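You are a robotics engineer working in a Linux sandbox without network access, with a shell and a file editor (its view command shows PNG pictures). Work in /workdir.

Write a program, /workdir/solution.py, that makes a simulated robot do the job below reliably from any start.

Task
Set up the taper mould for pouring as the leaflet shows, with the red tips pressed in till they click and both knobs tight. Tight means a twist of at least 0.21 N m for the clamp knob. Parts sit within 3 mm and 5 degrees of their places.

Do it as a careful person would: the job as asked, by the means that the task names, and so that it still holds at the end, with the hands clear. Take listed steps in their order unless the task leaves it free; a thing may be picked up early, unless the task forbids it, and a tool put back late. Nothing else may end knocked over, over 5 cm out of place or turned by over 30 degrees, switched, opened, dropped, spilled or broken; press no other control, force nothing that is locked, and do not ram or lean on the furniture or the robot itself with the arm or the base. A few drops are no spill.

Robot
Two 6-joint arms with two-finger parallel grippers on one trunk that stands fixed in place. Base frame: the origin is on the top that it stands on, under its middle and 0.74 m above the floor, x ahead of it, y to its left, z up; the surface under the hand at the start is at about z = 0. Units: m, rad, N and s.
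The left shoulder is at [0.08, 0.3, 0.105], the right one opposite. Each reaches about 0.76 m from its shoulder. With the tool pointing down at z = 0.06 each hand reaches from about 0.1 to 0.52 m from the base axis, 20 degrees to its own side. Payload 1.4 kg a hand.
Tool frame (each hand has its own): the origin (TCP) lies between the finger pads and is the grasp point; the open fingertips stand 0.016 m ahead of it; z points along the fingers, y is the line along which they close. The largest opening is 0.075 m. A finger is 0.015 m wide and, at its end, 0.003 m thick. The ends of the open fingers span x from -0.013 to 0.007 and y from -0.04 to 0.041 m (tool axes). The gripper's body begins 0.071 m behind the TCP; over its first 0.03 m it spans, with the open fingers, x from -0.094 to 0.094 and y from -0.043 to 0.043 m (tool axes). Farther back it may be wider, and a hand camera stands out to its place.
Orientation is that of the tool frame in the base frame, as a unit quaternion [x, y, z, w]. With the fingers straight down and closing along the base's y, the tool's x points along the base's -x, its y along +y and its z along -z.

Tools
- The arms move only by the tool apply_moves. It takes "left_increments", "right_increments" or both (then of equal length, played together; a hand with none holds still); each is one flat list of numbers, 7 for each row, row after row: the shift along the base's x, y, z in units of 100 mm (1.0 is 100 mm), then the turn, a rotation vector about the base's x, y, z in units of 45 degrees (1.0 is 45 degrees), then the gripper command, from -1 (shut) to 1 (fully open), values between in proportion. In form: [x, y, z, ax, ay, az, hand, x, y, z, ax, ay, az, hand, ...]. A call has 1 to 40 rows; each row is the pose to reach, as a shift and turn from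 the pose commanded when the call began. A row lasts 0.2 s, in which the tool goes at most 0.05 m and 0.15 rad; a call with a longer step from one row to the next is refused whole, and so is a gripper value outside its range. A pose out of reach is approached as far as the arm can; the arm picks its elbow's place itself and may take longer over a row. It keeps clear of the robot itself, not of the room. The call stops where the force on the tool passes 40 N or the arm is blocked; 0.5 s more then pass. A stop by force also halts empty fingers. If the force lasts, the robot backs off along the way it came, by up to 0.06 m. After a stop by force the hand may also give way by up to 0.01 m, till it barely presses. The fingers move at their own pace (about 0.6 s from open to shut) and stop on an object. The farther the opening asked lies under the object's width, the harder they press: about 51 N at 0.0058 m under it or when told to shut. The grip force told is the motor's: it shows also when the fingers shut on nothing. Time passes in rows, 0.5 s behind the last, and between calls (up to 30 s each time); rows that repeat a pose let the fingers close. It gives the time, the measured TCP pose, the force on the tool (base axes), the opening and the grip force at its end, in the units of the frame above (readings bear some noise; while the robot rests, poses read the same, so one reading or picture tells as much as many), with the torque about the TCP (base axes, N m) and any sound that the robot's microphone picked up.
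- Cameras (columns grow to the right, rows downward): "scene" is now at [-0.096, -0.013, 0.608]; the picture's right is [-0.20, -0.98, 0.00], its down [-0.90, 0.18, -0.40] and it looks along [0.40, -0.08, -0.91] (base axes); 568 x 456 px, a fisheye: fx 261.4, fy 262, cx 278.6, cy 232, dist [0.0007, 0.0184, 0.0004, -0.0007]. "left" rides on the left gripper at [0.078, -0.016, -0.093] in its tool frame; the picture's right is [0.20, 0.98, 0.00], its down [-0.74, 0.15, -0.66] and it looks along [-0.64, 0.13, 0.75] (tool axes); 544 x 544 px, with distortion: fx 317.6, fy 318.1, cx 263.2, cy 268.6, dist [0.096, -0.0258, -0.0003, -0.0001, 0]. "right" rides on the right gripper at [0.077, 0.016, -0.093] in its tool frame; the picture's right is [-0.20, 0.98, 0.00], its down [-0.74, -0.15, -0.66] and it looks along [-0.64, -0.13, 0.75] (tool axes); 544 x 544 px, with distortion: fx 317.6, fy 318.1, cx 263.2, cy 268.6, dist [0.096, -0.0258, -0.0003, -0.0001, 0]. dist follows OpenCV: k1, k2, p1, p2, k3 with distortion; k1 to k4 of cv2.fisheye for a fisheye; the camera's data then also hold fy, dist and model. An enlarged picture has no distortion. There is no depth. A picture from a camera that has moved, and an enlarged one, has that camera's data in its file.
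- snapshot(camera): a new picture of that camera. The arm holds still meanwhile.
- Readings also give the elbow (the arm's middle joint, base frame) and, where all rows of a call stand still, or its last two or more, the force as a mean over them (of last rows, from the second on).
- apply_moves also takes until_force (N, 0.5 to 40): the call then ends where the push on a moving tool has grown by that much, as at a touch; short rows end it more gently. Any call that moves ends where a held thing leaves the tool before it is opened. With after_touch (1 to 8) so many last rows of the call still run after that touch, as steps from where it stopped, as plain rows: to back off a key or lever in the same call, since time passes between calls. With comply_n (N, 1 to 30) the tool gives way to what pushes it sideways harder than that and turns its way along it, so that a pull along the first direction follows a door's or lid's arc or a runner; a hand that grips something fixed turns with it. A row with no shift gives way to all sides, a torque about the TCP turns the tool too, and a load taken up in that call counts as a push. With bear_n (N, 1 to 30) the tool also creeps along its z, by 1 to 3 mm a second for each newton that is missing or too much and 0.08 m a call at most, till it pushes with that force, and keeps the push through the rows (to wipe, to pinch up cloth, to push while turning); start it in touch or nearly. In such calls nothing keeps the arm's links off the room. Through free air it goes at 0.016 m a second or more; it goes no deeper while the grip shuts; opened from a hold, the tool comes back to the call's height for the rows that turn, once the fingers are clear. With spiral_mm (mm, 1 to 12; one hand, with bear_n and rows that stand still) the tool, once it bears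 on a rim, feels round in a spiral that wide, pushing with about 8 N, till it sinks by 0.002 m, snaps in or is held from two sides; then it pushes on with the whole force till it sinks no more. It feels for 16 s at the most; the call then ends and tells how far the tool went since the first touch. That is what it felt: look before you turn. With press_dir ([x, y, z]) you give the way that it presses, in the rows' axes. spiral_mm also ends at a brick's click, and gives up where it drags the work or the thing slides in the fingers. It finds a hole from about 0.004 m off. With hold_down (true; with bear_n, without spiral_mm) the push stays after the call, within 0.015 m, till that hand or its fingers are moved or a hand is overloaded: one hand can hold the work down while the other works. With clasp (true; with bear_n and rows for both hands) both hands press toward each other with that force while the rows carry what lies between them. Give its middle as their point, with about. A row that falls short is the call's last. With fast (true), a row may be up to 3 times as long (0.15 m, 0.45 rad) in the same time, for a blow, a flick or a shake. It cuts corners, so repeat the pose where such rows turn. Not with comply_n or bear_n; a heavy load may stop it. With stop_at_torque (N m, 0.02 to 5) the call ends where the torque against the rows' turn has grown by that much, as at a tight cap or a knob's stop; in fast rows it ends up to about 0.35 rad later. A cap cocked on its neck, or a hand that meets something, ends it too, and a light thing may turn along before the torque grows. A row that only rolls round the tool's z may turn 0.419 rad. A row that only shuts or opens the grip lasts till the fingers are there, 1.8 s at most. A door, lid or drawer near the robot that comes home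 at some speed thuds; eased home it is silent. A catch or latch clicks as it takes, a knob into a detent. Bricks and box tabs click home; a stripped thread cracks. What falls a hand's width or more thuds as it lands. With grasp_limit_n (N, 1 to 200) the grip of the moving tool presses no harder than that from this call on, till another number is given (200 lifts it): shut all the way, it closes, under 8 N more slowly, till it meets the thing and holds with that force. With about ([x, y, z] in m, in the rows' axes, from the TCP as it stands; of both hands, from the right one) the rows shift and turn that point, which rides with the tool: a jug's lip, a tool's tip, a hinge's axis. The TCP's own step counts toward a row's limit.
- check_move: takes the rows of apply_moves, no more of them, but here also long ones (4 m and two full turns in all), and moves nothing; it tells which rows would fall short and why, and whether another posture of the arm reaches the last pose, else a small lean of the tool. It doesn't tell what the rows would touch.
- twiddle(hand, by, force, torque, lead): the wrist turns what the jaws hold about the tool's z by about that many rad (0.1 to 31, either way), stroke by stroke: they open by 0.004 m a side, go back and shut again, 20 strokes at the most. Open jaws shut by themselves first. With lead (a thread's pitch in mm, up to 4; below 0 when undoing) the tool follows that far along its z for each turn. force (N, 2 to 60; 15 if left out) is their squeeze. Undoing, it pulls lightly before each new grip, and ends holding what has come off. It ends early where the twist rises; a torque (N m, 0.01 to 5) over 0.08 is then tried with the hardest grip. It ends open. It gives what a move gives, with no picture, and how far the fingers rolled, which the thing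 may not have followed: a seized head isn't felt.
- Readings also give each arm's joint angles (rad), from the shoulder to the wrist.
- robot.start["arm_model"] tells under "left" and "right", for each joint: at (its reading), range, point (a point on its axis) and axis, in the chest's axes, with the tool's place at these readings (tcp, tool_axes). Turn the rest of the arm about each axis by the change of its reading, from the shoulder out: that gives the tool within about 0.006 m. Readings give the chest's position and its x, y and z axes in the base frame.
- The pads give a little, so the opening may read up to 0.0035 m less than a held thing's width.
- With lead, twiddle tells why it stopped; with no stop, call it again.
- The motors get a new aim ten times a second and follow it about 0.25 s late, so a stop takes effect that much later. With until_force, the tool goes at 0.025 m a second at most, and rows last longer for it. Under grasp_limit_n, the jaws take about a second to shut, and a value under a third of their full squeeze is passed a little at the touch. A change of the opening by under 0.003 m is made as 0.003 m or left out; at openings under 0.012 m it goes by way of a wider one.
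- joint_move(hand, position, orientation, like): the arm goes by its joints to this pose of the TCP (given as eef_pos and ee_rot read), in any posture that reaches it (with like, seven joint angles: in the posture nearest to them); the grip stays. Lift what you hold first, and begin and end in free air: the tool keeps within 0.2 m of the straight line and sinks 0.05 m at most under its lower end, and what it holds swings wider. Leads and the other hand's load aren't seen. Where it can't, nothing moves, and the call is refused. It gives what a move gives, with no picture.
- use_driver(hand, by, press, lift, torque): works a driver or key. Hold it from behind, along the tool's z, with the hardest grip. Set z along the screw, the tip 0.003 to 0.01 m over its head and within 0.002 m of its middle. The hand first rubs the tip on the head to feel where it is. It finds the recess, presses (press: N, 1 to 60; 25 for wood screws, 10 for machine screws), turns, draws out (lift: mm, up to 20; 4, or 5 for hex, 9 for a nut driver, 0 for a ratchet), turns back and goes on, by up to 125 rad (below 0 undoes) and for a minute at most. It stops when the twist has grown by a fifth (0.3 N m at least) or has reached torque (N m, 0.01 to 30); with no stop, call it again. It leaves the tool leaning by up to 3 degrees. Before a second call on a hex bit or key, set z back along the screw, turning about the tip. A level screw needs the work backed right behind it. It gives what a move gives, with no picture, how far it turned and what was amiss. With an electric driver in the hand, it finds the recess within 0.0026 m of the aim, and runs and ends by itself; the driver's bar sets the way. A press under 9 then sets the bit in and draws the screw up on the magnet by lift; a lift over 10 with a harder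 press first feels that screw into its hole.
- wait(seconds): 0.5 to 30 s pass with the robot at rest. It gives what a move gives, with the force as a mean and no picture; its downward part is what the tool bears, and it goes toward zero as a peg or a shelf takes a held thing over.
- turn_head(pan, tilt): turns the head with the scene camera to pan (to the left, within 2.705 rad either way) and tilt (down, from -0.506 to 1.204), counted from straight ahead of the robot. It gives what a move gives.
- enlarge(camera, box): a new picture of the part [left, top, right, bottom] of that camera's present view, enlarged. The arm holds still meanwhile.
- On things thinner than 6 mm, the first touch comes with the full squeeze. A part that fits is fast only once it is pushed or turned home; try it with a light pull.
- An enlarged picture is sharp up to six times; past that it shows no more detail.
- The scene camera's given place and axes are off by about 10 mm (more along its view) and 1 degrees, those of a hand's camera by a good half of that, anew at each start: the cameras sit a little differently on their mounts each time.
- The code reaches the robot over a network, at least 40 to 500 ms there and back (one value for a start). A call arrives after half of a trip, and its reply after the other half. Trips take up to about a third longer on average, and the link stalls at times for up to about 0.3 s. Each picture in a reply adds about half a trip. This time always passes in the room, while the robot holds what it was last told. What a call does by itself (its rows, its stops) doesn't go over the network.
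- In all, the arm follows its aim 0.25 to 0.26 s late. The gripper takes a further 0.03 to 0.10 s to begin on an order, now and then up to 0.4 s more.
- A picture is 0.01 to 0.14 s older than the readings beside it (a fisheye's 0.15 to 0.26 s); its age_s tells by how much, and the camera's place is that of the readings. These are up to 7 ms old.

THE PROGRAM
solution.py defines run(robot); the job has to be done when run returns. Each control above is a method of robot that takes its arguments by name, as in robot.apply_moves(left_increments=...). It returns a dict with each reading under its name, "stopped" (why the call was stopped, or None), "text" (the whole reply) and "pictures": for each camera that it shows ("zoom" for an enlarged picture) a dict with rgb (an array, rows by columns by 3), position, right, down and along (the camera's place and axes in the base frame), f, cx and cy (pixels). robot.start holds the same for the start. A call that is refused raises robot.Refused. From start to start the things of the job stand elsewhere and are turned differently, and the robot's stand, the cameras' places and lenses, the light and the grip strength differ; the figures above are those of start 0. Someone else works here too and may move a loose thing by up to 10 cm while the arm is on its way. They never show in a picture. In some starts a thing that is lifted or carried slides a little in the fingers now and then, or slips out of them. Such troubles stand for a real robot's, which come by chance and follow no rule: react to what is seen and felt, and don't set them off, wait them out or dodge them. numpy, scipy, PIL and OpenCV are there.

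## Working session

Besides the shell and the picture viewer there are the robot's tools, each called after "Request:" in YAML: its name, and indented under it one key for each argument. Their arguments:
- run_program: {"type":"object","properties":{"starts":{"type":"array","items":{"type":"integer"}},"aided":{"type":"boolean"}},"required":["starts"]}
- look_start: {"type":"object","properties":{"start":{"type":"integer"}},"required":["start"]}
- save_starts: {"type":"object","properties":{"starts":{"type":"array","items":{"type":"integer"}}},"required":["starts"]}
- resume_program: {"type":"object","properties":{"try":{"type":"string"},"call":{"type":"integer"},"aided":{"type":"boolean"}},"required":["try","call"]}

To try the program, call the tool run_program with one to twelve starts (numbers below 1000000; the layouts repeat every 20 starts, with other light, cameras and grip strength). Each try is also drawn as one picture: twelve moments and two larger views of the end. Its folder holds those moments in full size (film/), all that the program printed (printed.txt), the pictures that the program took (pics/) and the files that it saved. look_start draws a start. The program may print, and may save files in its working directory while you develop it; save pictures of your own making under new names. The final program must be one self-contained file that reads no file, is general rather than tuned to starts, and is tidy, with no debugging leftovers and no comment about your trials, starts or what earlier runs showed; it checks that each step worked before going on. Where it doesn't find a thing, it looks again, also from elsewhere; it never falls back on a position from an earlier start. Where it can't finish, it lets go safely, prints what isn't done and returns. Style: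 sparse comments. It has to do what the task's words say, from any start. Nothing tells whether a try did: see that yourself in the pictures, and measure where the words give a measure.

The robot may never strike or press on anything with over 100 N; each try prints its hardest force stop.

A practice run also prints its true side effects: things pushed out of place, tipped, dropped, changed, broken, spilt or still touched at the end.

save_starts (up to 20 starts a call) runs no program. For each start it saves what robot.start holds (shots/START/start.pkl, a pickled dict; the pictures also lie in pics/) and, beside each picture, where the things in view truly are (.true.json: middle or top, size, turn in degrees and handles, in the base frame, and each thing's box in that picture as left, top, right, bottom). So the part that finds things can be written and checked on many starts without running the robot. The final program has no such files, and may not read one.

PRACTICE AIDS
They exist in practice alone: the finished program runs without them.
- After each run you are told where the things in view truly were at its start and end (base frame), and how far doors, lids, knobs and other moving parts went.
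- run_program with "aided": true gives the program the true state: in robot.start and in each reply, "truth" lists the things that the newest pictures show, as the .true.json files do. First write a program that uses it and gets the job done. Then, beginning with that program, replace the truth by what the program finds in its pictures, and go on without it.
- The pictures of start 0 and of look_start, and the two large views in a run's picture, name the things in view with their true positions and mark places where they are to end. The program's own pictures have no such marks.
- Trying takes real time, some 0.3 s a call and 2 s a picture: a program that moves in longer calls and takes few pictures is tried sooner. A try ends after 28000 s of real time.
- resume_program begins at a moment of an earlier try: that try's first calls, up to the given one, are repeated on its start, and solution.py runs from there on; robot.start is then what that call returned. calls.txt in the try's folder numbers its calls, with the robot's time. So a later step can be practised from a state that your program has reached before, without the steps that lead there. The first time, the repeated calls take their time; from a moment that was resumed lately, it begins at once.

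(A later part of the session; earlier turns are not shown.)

```bash
cd /workdir && wc -l src/* && cat src/7_job*
```

```text
  217 src/1_geo.py
  225 src/2_parts.py
  260 src/3_vision.py
  180 src/4_arm.py
  275 src/5_room.py
  210 src/6_find.py
  613 src/7_job.py
 1980 total


# ---------------------------------------------------------------- choosing grips

LEANS = np.array([-20, -10, 0, 10, 20, 30, 38, 46, 54, 63, 75]) * DEG
BACK, HOVER = 0.035, 0.009
ROOMY, SNUG = 0.016, 0.008
LOBE = KNOB.period
DEAR = 8


def grips(kind):
    """Tool poses in a part's frame, each with what speaks against it."""
    found = []
    for hold, lean in itertools.product(kind.holds, LEANS):
        T = aim(hold, math.pi / 8 if kind is KNOB else 0, lean)
        found.append((shifted(T, -T[:3, :3] @ PAD), lean ** 2 + 8 * kind.weight * abs(hold[0]) + 60 * abs(kind.holds[0][2] - hold[2])))
    return found


def rate_grips(room, arm, body, T, tools, lift, opening, pitch, press=0):
    """For each tool pose in the part's frame, its best turn about the part's axis: the cost, the angle and the postures."""
    best, options, postures = [(math.inf, 0.0, [])] * len(tools), [], []
    for (k, G), turn in itertools.product(enumerate(tools), np.arange(0, 6.28, pitch)):
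        tool = T @ flat(0, 0, 0, turn) @ G
        poses = [shifted(tool, lift * UP), tool, backed(tool, BACK)]
        strokes = [turned(tool, a * LOBE * UP, T[:3, 3]) for a in (-0.6, 0.6, -1.1, 1.1) if body.kind is KNOB and T[2, 3] > 0.1]
        qs = list(itertools.takewhile(lambda q: q is not None, (arm.ik(P, 0.04) for P in poses + strokes[:2])))
        if len(qs) == len(poses + strokes[:2]):
            options.append((k, turn, any(arm.ik(P, 0.04) is None for P in strokes[2:])))
            postures.append(qs)
    if not options:
        return best
    Q = np.array(postures)
    d = room.clearance(arm, Q.reshape(-1, 6), opening, body).reshape(*Q.shape[:2], -1).min(1)
    margin = np.minimum(Q - arm.low, arm.high - Q).min(1)
    margin[:, 2] = np.minimum(margin[:, 2], (Q[..., 2].min(1) - CRANK) / 2.5)
    near, give = (1 - ramp(d, 0, 0.016)) ** 2, arm.leverage(Q[:, 1:2]) * press / STIFFNESS
    cost = 2 * near.max(1) + 0.3 * near.sum(1) + 3000 * np.maximum(-d.min(1), 0)
    cost += 2 * ((1 - ramp(margin, 0.04, 0.5)) ** 2).sum(1) + 0.5 * (Q[:, 1, 4] - math.pi / 2) ** 2 + 0.1 * Q[:, 1, 5] ** 2
    cost += (length(give[:, 0, 3:]) / (10 * DEG)) ** 2.5
    Q = np.concatenate([Q, Q[:, 1:2] - give], 1)
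    cost += 6 * room.risk(arm, Q.reshape(-1, 6)).reshape(Q.shape[:2]).max(1)
    for (k, turn, cramped), c, qs in zip(options, np.where(d.min(1) > -2.5 * MM, cost, math.inf), Q):
        if c + 2 * cramped < best[k][0]:
            best[k] = c + 2 * cramped, turn, qs
    return best


def rate_picks(room, arm, body, tools):
    return rate_grips(room, arm, body, body.world(), tools, body.kind.draw, body.kind.width + ROOMY, body.kind.period or 15 * DEG)


def rate_places(room, arm, body, goal, tools, ledge, press):
    pitch = math.pi if body.kind.long else 10 * DEG
    return rate_grips(room, arm, body, goal, tools, ledge + HOVER + 5 * MM, body.kind.width + SNUG, pitch, press)


def plan(room, body, goal, ledge, press):
    """The cost, the arm and the grip that suit best both where the part is and where it goes."""
    tools, costs = zip(*grips(body.kind))
    for _ in range(12):
        choices = []
        for arm in room.arms:
            picks, places = rate_picks(room, arm, body, tools), rate_places(room, arm, body, goal, tools, ledge, press)
            whims = room.rng.exponential(0.7 * min(body.failures, 3), len(tools))
            choices += [(cost + pick[0] + 1.5 * place[0] + whim, arm, flat(0, 0, 0, pick[1]) @ G, [*pick[2], *place[2]])
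                        for G, cost, pick, place, whim in zip(tools, costs, picks, places, whims)]
        cost, arm, G, postures = min(choices, key=lambda choice: choice[0])
        if cost == math.inf or room.allows(arm, np.array(postures)):
            return cost, arm, G
    return math.inf, arm, G


# ---------------------------------------------------------------- putting a part in

CREEP = doubt(0.8, 0.3, 0.8, 0.3, 0.8, 0.3)
# A knob's drop for a radian, the height at which it is just clear of the trough, and the twist to read (N m).
SINK, LOOSE, TIGHT = 1.25 * MM / (2 * math.pi), 123.9 * MM, 0.45


class Way:
    """The straight way of the held part down to a seat on its guide, or on the table."""

    def __init__(self, arm, guide, seat, ledge, press):
        self.arm, self.body, self.guide, self.seat, self.ledge, self.press = arm, arm.held, guide, seat, ledge, press
        yaw, period = yaw_of(inv(self.goal()) @ self.body.world()), self.body.kind.period
        self.seat = seat @ flat(0, 0, 0, yaw - wrap(yaw, period) if period else yaw)

    def goal(self):
        return self.guide.world() @ self.seat if self.guide else self.seat

    def tool(self, height, x=0.0, y=0.0, yaw=0.0):
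        return self.goal() @ flat(x, y, height, yaw) @ inv(self.body.T)

    def miss(self):
        return inv(self.goal()) @ self.body.world()

    def height(self):
        return self.miss()[2, 3]

    def entered(self, least=2.5 * MM):
        depth = self.ledge - self.height()
        return depth > least and length(at(self.miss(), depth * UP)[:2]) < 4 * MM

    def home(self, slack=2 * MM):
        return self.height() < slack and length(at(self.miss(), self.ledge * UP)[:2]) < 4 * MM

    def report(self, what):  # dev
        m, arm = unstep(self.miss()), self.arm  # dev
        note(what, (m[:3] / MM).round(1), (m[3:] / DEG).round(1), "F", arm.reply[arm.hand + "_ft_force"], "Mz", arm.twist(), "gap %.1f" % (arm.gap / MM), sounds(arm.reply), *true_of(self.body))  # dev

    def hover(self, gap=HOVER):
        top = self.ledge + gap
        lifted = shifted(self.arm.world(), max(top - self.height(), 0) * UP)
        self.arm.line(lifted, self.tool(top + 0.45 * gap), self.tool(top), pace=0.003, thrust=0)

    def land(self):
        """Comes down lightly on the mouth of the hole."""
        self.arm.line(self.tool(self.ledge - (2 if self.body.kind is TIP else 4) * MM), pace=0.002, thrust=0)
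        self.report("  land")  # dev

    def lower(self):
        """Goes down, pressing as hard as the part resists, till it is home or stuck."""
        arm, force, stride, stalls = self.arm, 0.0, 8 * MM, 0
        for _ in range(30):
            before = self.height()
            goal = min(max(before - stride, -3 * MM), before - 3 * MM)
            ran = arm.line(self.tool(goal), pace=0.003, thrust=force)
            self.report("  lower %.0f" % force)  # dev
            gained = before - self.height()
            stalls += self.height() < 1.5 * MM and gained < MM
            force = max(force + max(0.7 * (self.height() - goal) / MM, 2.5 if gained < MM else -4), 0)
            stride = np.clip(1.5 * gained, 4 * MM, 0.016)
            if not ran or force > self.press or stalls > (self.body.kind is TUBE) or self.height() < -7 * MM or not arm.holds():
                break
        arm.relax()

    def click(self):
        """Grips harder and presses till the part snaps in. Tells whether that was heard."""
        arm = self.arm
        arm.grip(30)
        for share in (0.4, 0.62, 0.82, 1.0):
            ran = arm.line(self.tool(0), thrust=share * self.press)
            self.report("  press %.0f" % (share * self.press))  # dev
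            clicked = arm.heard("snap", "click")
            if clicked or not ran:
                break
        arm.relax()
        arm.grip(self.body.kind.squeeze)
        return clicked

    def feel(self):
        """Feels round for the hole under a light push."""
        height, turns = self.height() - 2 * MM, np.linspace(0, 6 * math.pi, 34)
        self.arm.line(*[self.tool(height, r * math.cos(a), r * math.sin(a), self.body.kind.long * 5 * r * math.sin(1.6 * a))
                        for a, r in zip(turns, np.linspace(0.5, 2.5, 34) * MM)], self.tool(height), thrust=2.5)
        self.report("felt")  # dev


class Thread:
    """Screws a knob down its post, stroke by stroke, with the hand leaning as it holds it."""

    def __init__(self, room, arm, knob, seat, G):
        self.room, self.arm, self.knob, self.seat = room, arm, knob, seat
        self.G = shifted(G, KNOB.holds[0] - at(G, PAD))
        low, high = self.leeway(-1), self.leeway(1)
        stroke = min(high - low, LOBE * np.clip((high - low + 0.15) // LOBE, 1, 3))
        self.end = np.clip(-stroke / 2, low, high - stroke)
        self.start = self.end + stroke
        note("strokes", low / DEG, high / DEG, stroke / DEG)  # dev

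    def tool(self, yaw):
        return self.room.base.world() @ self.seat @ flat(0, 0, 0, yaw) @ self.G

    def yaw(self):
        return yaw_of(inv(self.room.base.world() @ self.seat) @ self.arm.world() @ inv(self.G))

    def leeway(self, side):
        """How far the hand can swing round the post to one side."""
        for yaw in side * np.arange(0, 1.6, 0.05):
            q = self.arm.ik(self.tool(yaw + 0.1 * side), 0.02)
            if q is None or self.room.clearance(self.arm, q[None], KNOB.width + ROOMY, self.knob).min() < -3 * MM:
                break
            if side * yaw > 0.6 * LOBE and self.room.risk(self.arm, q[None])[0] > 0.3:
                break
        return yaw

    def turn(self, start, end, pace, **options):
        yaws = np.linspace(start, end, 2 + int(abs(end - start) / pace))[1:]
        return self.arm.follow([self.arm.reach(self.tool(yaw)) for yaw in yaws], 0, **options)

    def engage(self, way):
        """Turns the held knob back and then on, pressing lightly. Tells whether it then resists a pull."""
        arm, yaws = self.arm, np.r_[np.arange(0, self.start, 0.13), np.arange(self.start, self.end, -0.13), self.end]
        arm.follow([arm.reach(way.tool(0, yaw=yaw)) for yaw in yaws], 2.5)
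        way.report("engage")  # dev
        before = way.height()
        arm.line(way.tool(before + 6 * MM, yaw=self.end), pace=0.002, thrust=0)
        way.report("pull")  # dev
        rise = way.height() - before
        arm.line(way.tool(before, yaw=self.end), pace=0.003, thrust=0)
        return rise < 3.5 * MM

    def sink(self):
        """Takes in how far the stroke has brought the knob down."""
        angle = self.yaw() - self.start
        self.seat = shifted(self.seat, SINK * angle * UP)
        self.knob.put(flat(*self.seat[:3, 3], yaw_of(self.knob.T) + angle), spread(0.2, 6, 0.1, 0.3), self.room.base)

    def watch(self):
        """Checks that the knob has sunk as reckoned."""
        room, knob = self.room, self.knob
        view = room.look(self.arm.camera, [room.base.corners(), knob.corners()])
        room.check(self.arm.camera, room.base, spread(2, 1, 0.1, 0.1), view=view)
        room.see(room.look(self.arm.camera, knob.corners()), knob, 0.6, spread(0.3, 10, 3, 0.5))
        note("  knob at", knob.T[:3, 3] / MM, "reckoned", self.seat[2, 3] / MM)  # dev
        if abs(knob.T[2, 3] - self.seat[2, 3]) > 2.5 * MM:
            self.seat[2, 3] = min(knob.T[2, 3], KNOB.seats[0][2])

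    def tighten(self):
        """Grips hard and goes on in small steps. Tells whether the twist is there."""
        arm, yaw, easy = self.arm, self.yaw(), 0
        arm.grip(60)
        while yaw > self.end and easy < 4 and arm.twist() < TIGHT:
            yaw -= (0.6 + 7 * np.clip(TIGHT - arm.twist(), 0, 0.35)) * DEG
            arm.follow([arm.reach(self.tool(yaw))] * 2, 0)
            note("  tighten %.1f %.1f" % (yaw / DEG, self.yaw() / DEG), arm.twist(), arm.gap / MM, sounds(arm.reply))  # dev
            easy += arm.twist() < 0.15
        tight = arm.twist() >= TIGHT
        arm.relax()
        return tight

    def screw(self):
        """Goes on till the knob is tight, but stays near the other's height, so that the trough isn't tipped."""
        arm, knob, top = self.arm, self.knob, self.seat[2, 3]
        other = next(body for body in self.room.parts[KNOB] if body is not knob)
        floor = min(other.T[2, 3], top) - 1.2 * MM if other.seated else LOOSE
        for count in range(int(60 / max(self.start - self.end, 0.5))):
            arm.opening, left = KNOB.width + 0.012, (self.seat[2, 3] - floor) / SINK
            if knob.sure or left < 0.2:
                break
            self.turn(self.yaw(), self.start, 0.14)
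            if count % 5 == 1:
                self.watch()
            arm.opening, pace = 0.0, 0.14 if self.seat[2, 3] > LOOSE + 0.2 * MM else 0.055
            free = self.turn(self.start, max(self.end, self.start - left), pace, stop_at_torque=0.2, grasp_limit_n=30)
            note("stroke", count, "z %.2f yaw %.0f" % (self.seat[2, 3] / MM, self.yaw() / DEG), arm.reply[arm.hand + "_ft_force"], arm.twist(), arm.gap / MM, sounds(arm.reply), *true_of(knob))  # dev
            if arm.gap < KNOB.width - 5 * MM:
                knob.known = knob.seated = False
                raise Trouble("the knob has come off its post")
            knob.sure = not free and self.tighten()
            self.sink()
        other.sure &= top - self.seat[2, 3] < 25 * DEG * SINK
        note("SCREWED", knob.sure, self.seat[2, 3] / MM, "turned", (top - self.seat[2, 3]) / SINK / DEG)  # dev
        arm.opening = KNOB.width + 0.012
        self.turn(self.yaw(), 0, 0.14)
        arm.let_go(arm.opening, BACK)


# ---------------------------------------------------------------- the job

class Job:
    def __init__(self, robot):
        self.robot, self.room = robot, Room(robot)
        self.finder, self.origin, self.part = Finder(self.room), None, None

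    def begin(self):
        for arm in self.room.arms:
            arm.follow(np.linspace(arm.posture(), PARK, 19)[1:])
        self.room.turn_head(0.0, 1.1)
        self.finder.search((BASE, BLOCK, RACK) + ORDER)
        state(self.room)  # dev
        for arm in self.room.arms:
            if self.room.base.known and not arm.calibrated:
                self.attempt(self.room.calibrate, arm)
        self.finder.map_fixtures()

    def busy(self):
        return next((arm for arm in self.room.arms if arm.held), None)

    def approach(self, arm, body, G):
        """Brings the open hand round a part."""
        room, kind = self.room, body.kind
        room.park(room.other(arm))
        if not arm.calibrated:
            room.calibrate(arm)
        arm.opening = min(kind.width + ROOMY, WIDEST)
        room.travel(arm, arm.reach(backed(body.world() @ G, BACK)))
        view, holder = room.look(arm.camera, [kin.corners() for kin in room.family(body.parent or body)]), body.parent
        if holder and room.check(arm.camera, holder, NUDGED, view=view) is False and not room.check(room.scene, holder):
            raise Trouble(f"the {holder.kind.name} is not where it was")
        if not room.check(arm.camera, body, spread(4, 2 + 12 * (kind is KNOB), 2, 1), view=view) and not body.seated:
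            body.known = False
            raise Trouble(f"the {kind.name} is not where it was")
        state(room, [body])  # dev
        for back, pace in ((0.7 * BACK, 0.006), (0.012, 0.004)):
< truncated lines 307-313 >
...  if apart(body.world() @ G, arm.world())[0] < 1.5 * MM:
                break

    def pick(self, arm, body, G, draw):
        kind = body.kind
        self.approach(arm, body, G)
        arm.grip(kind.squeeze)
        note("shut", arm.gap / MM, arm.reply[arm.hand + "_grip_force"])  # dev
        if not kind.width - 7 * MM < arm.gap < kind.width + 4 * MM:
            raise Trouble(f"the {kind.name} is not gripped")
        self.origin = body.parent, body.T, inv(G)
        body.attach(arm)
        arm.held = body
        self.centre(arm)
        arm.line(shifted(arm.world(), draw * UP), pace=0.005, thrust=0)
        self.room.check(arm.camera, body, *arm.slips())
        note("in hand", unstep(inv(G) @ inv(body.T))[:3] / MM, unstep(inv(G) @ inv(body.T))[3:] / DEG, "gap %.1f" % (arm.gap / MM), *true_of(body))  # dev

    def centre(self, arm):
        """Takes in that the jaws have centred and squared what they hold."""
        body = arm.held

        def residual(T):
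            hold = at(inv(T), PAD) * [body.kind.long, 0, 1]
            return np.array([at(T, hold)[1], T[1, 2], T[1, 0] * body.kind.long])

        body.loosen(adjoint(pose(at(inv(body.T), PAD))) @ spread(2.7, 1 + 2 * body.kind.long, 0.7, 1))
        body.constrain(residual, [0.4 * MM, 0.5 * DEG, 0.5 * DEG])

    def sight(self, way):
        """Looks at the held part and its place, with the hand's camera and from above. Tells whether both are seen."""
        room, arm, body, guide = self.room, way.arm, way.body, way.guide
        if not arm.holds():
            raise Trouble(f"the {body.kind.name} has slipped out")
        spots = [body.corners(), at(way.goal(), np.array([body.kind.low, body.kind.high]) * 1.5)]
        place_seen = part_seen = False
        for camera, wide in ((arm.camera, True), (arm.camera, False), (room.scene, True)):
            view = room.look(camera, np.vstack(spots + [guide.corners()] * wide))
            if wide:
                place_seen |= bool(room.check(camera, room.base, spread(2, 1, 0.1, 0.1), view=view))
            if guide is not room.base or not wide:
                room.check(camera, guide, view=view)
            part_seen |= bool(room.check(camera, body, *arm.slips(), view=view))
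        return place_seen and part_seen

    def carry(self, arm, guide, seat, ledge, press):
        """Brings the held part over a seat, turned as suits the arm."""
        room, body = self.room, arm.held
        if not arm.holds():
            raise Trouble(f"the {body.kind.name} has slipped out")
        way = Way(arm, guide, seat, ledge, press)
        cost, turn, _ = rate_places(room, arm, body, way.goal(), [inv(body.T)], ledge, press)[0]
        if cost == math.inf:
            return None
        way.seat = way.seat @ flat(0, 0, 0, turn)
        room.travel(arm, arm.reach(way.tool(ledge + HOVER + 5 * MM)))
        return way

    def insert(self, way):
        """Gets the held part as far in as it will go. Tells whether it clicked."""
        kind, clicked = way.body.kind, False
        for again in range(4):
            if not way.entered():
                way.hover(2 * MM if again and kind is TUBE else HOVER)  # a wedged tube would lift the brace
            if not self.sight(way) and not way.entered():
                raise Trouble(f"the {kind.name} or its place is not seen")
            way.report("hover")  # dev
            if not way.entered():
                way.land()
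            if kind is TIP:
                clicked = way.click()
            else:
                way.lower()
                if way.height() > 2.5 * MM and way.arm.holds():
                    way.feel()
                    way.lower()
            way.body.loosen(way.arm.play(CREEP))
            self.sight(way)
            way.report("down")  # dev
            if clicked or way.home():
                return clicked
        if not way.entered(1.2 * MM if kind is TUBE else 2.5 * MM):
            way.hover()
            self.put_down(way.arm)
            raise Trouble(f"the {kind.name} doesn't go in")
        return False

    def release(self, way):
        way.body.attach(way.guide)
        way.arm.held = None
        way.arm.let_go(way.body.kind.width + SNUG, BACK)

    def place(self, arm, guide, seat):
        room, body, kind = self.room, arm.held, arm.held.kind
        way = Way(arm, guide, seat, kind.ledge, kind.press)
        if not way.entered():
            way = self.carry(arm, guide, seat, kind.ledge, kind.press)
        if way is None:
            self.put_down(arm)
            raise Trouble(f"the {kind.name} can't be put in as it is held")
        if kind is KNOB:
            return self.screw_on(way)
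        clicked = self.insert(way)
        self.release(way)
        body.loosen(spread(1, 1, 2))
        seen = any(room.check(camera, body, spread(2, 2, 6)) for camera in (arm.camera, room.scene))
        way.report("released")  # dev
        if not (clicked or way.home(2.5 * MM)):
            raise Trouble(f"the {kind.name} is not right down")
        note("SEATED", kind.name, "" if seen else "UNSEEN")  # dev
        self.seat(body, way.seat, guide)

    def seat(self, body, seat, guide):
        body.put(seat, spread(body.kind.play, 0.1, 0.3, 0.1), guide)
        body.seated = True

    def screw_on(self, way):
        thread = Thread(self.room, way.arm, way.body, way.seat, inv(way.body.T))
        for _ in range(3):
            self.insert(way)
            if thread.engage(way):
                break
        self.seat(way.body, way.seat @ flat(0, 0, 0, thread.start), way.guide)
        way.arm.held = None
        thread.sink()
        thread.screw()

    def clamp(self):
        """Tightens the higher of the knobs that may still give."""
        room = self.room
        self.part = knob = max((body for body in room.parts[KNOB] if not body.sure), key=lambda body: body.T[2, 3])
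        place = knob.T[:3, 3].copy()
        cost, arm, G = plan(room, knob, knob.world(), 0, 0)
        note("==== CLAMP", arm.hand, "cost %.1f lean %.0f" % (cost, 180 - tilt_of(G) / DEG), place / MM)  # dev
        if cost == math.inf:
            raise Trouble("the knob is out of reach")
        self.approach(arm, knob, G)
        Thread(room, arm, knob, flat(*place, yaw_of(knob.T)), G).screw()

    def inspect(self, kind):
        """Looks over the parts from above; one that has come up again is to be pressed home anew."""
        room = self.room
        self.withdraw()
        room.check(room.scene, room.base, NUDGED)
        for body in room.parts[kind]:
            seat = body.T
            seen = room.see(room.look(room.scene, body.corners()), body, 0.55, spread(0.4, 0.5, 5))
            body.sure = body.seated = not seen or body.T[2, 3] < seat[2, 3] + 3 * MM
            note("INSPECT", kind.name, seen, unstep(inv(seat) @ body.T)[:3] / MM, body.sure, *true_of(body))  # dev
            if body.sure:
                self.seat(body, seat, body.parent)

    def put_down(self, arm, spots=None):
        """Sets the held part back where it came from, or on the bare table; if need be, askew as it sits in the fingers."""
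        body = arm.held
        places = [(None, T) for T in spots or self.room.free_spots(body)[:30] if body.kind is not PIN]
        for held, (holder, T) in itertools.product((body.T, self.origin[2]), places if spots else [self.origin[:2]] + places):
            body.T = held
            way = self.carry(arm, holder, T, body.kind.draw - 8 * MM if holder else 0, 4)
            if way:
                way.hover()
                way.lower()
                self.release(way)
                body.put(way.seat, spread(1.5, 1.5, 0.1, 0.1), holder)
                return
        raise Trouble(f"there is no place for the {body.kind.name}")

    def prospect(self, body, goals):
        """What it would cost to bring a part to a goal with the mould at its full height."""
        room, shadow = self.room, self.room.parts[SHADOW][0]
        if ORDER.index(body.kind) > ORDER.index(TUBE):
            shadow.put(room.base.T, spread(0, 0))
        cost = min(plan(room, body, goal, body.kind.ledge, body.kind.press)[0] for goal in goals)
        shadow.known = False
        return cost

    def relay(self, body, goals, limit=math.inf):
        """Moves a part to a spot from which a hand can bring it to a goal at less than that cost. Tells whether it did."""
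        room, was, options, spots = self.room, (body.T, body.parent), [], self.room.free_spots(body)
        for spot in [spots[k] for k in room.rng.permutation(len(spots))[:80] if body.kind is not PIN]:
            body.T, body.parent = spot, None
            onward = self.prospect(body, goals)
            body.T, body.parent = was
            if onward < limit:
                cost, arm, G = plan(room, body, spot, 0, 0)
                options += [(cost + onward, arm, G, spot)] * int(cost < math.inf)
            if len(options) == 8:
                break
        if options:
            cost, arm, G, spot = min(options, key=lambda option: option[0])
            note("==== RELAY", body.kind.name, arm.hand, cost, spot[:2, 3], yaw_of(spot) / DEG)  # dev
            self.pick(arm, body, G, body.kind.draw)
            self.put_down(arm, [spot])
        return bool(options)

    def make_room(self):
        """Moves aside what the growing mould would put out of reach."""
        room = self.room
        for body in room.parts[TROUGH] + room.parts[KNOB] + room.parts[BRIDGE]:
            under = room.base.world() @ pose(TROUGH.seats[0] * (body.kind is BRIDGE))
            goals = [under @ pose(seat) for seat in body.kind.seats]
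            if body.known and self.prospect(body, goals) > 20 and room.base.kind.shape.distance(at(inv(room.base.T), body.corners())).min() < 0.08:
                self.relay(body, goals)

    def pairs(self, kind):
        """Waiting parts and free seats, those on the left first; a part that is half in keeps its seat."""
        room = self.room
        guide, parts = room.parts[kind.guide][0], room.parts[kind]
        waiting = sorted((b for b in parts if b.found() and not b.seated), key=lambda b: (b.parent is not guide, b.failures, -b.middle()[1]))
        seats = sorted(map(pose, kind.seats), key=lambda seat: -(guide.world() @ seat)[1, 3])
        users = [[b for b in parts if b.found() and b.parent is guide and length(b.T[:2, 3] - seat[:2, 3]) < 0.015] for seat in seats]
        return [(body, seat) for body in waiting for seat, user in zip(seats, users)
                if body in user or not user and body.parent is not guide]

    def fit(self, kind):
        """Brings one part of a kind into place."""
        room = self.room
        self.finder.search([BASE, kind] + [holder for holder in HOLDERS if HOLDERS[holder][0] is kind])
        guide, pairs = room.parts[kind.guide][0], self.pairs(kind)
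        if not pairs or not guide.found():
            raise Trouble(f"no {kind.name if guide.found() else guide.kind.name} is found")
        arm = self.busy()
        if arm:
            return self.place(arm, guide, next(seat for body, seat in pairs if body is arm.held))
        choices, limit = [], DEAR if kind is TIP else 1e3
        for body, seat in pairs:
            if not choices or best[0] > (limit if body is pairs[0][0] else 1e3):
                choices.append((*plan(room, body, guide.world() @ seat, kind.ledge, kind.press), body, seat))
                best = min(choices, key=lambda choice: choice[0])
        cost, arm, G, body, seat = best
        note("==== PLAN", kind.name, arm.hand, "cost %.1f lean %.0f" % (cost, 180 - tilt_of(G) / DEG), seat[0, 3])  # dev
        self.part, waiting = body, body.parent is not guide
        if cost > limit and waiting and self.relay(body, [guide.world() @ seat], cost - 3):
            return
        if cost == math.inf:
            raise Trouble(f"the {kind.name} is out of reach")
        self.pick(arm, body, G, kind.draw * waiting)
        self.place(arm, guide, seat)

    def withdraw(self):
        """Takes both arms out of the way; only a part that is held stays in the hand."""
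        for arm in self.room.arms:
            if arm.held and not arm.holds():
                note("LOST", arm.held.kind.name, arm.held.middle(), [(t["centre"], t["tilt"]) for t in DEV["rec"].truth if t["name"] == NAMES[arm.held.kind.name]])  # dev
                arm.held.put(self.origin[1], spread(3, 3, 0.3, 0.5), self.origin[0])
                arm.held.known, arm.held = False, None
            if not arm.held and arm.opening == 0:
                arm.relax()
                arm.let_go(arm.gap + 0.012, BACK)
        for arm in sorted(self.room.arms, key=lambda arm: arm.world()[2, 3]):
            self.room.park(arm)

    def attempt(self, action, *args):
        """Does a step; where it fails, clears the view and takes stock."""
        for retry in range(4):
            try:
                if retry:
                    self.withdraw()
                    self.finder.review()
                else:
                    action(*args)
                break
            except (Trouble, self.robot.Refused) as trouble:
                print("Looking again:", trouble)
                note("!!!! TROUBLE", trouble)  # dev
                if self.part:
                    self.part.failures += 1
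        halt() if retry else 0  # dev

    def assemble(self):
        for kind in ORDER:
            parts = self.room.parts[kind]
            if kind is BRACE and not parts[0].seated:
                self.attempt(self.make_room)
            for _ in range(2 * kind.count + 9):
                if not all(body.seated for body in parts):
                    checkpoint(self, kind)  # dev
                    self.attempt(self.fit, kind)
                elif not all(body.sure for body in parts):
                    self.attempt(self.clamp) if kind is KNOB else self.attempt(self.inspect, kind)
            if not all(body.seated for body in parts):
                raise Trouble(f"a {kind.name} could not be fitted")

    def finish(self):
        if self.busy() and self.busy().holds():
            self.put_down(self.busy())
        self.withdraw()
        self.room.check(self.room.scene, self.room.base)  # dev
        state(self.room)  # dev

    def report(self):
        left = [(sum(not body.sure for body in self.room.parts[kind]), kind.name) for kind in ORDER]
        left = ", ".join(f"{count} x {name}" for count, name in left if count)
        print(f"Not done: {left} still to be fitted." if left else "The mould is set up.")


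def run(robot):
    robot = Rec(robot)  # dev
    if resume(robot):  # dev
        return  # dev
    job = Job(robot)
    if "main" in OPT:  # dev
        return globals()[OPT["main"]](job)  # dev
    for stage in (job.begin, job.assemble, job.finish):
        try:
            stage()
        except (Trouble, robot.Refused) as trouble:
            print("Stopped:", trouble)
            note("!!!! STOPPED", trouble)  # dev
    job.report()
```

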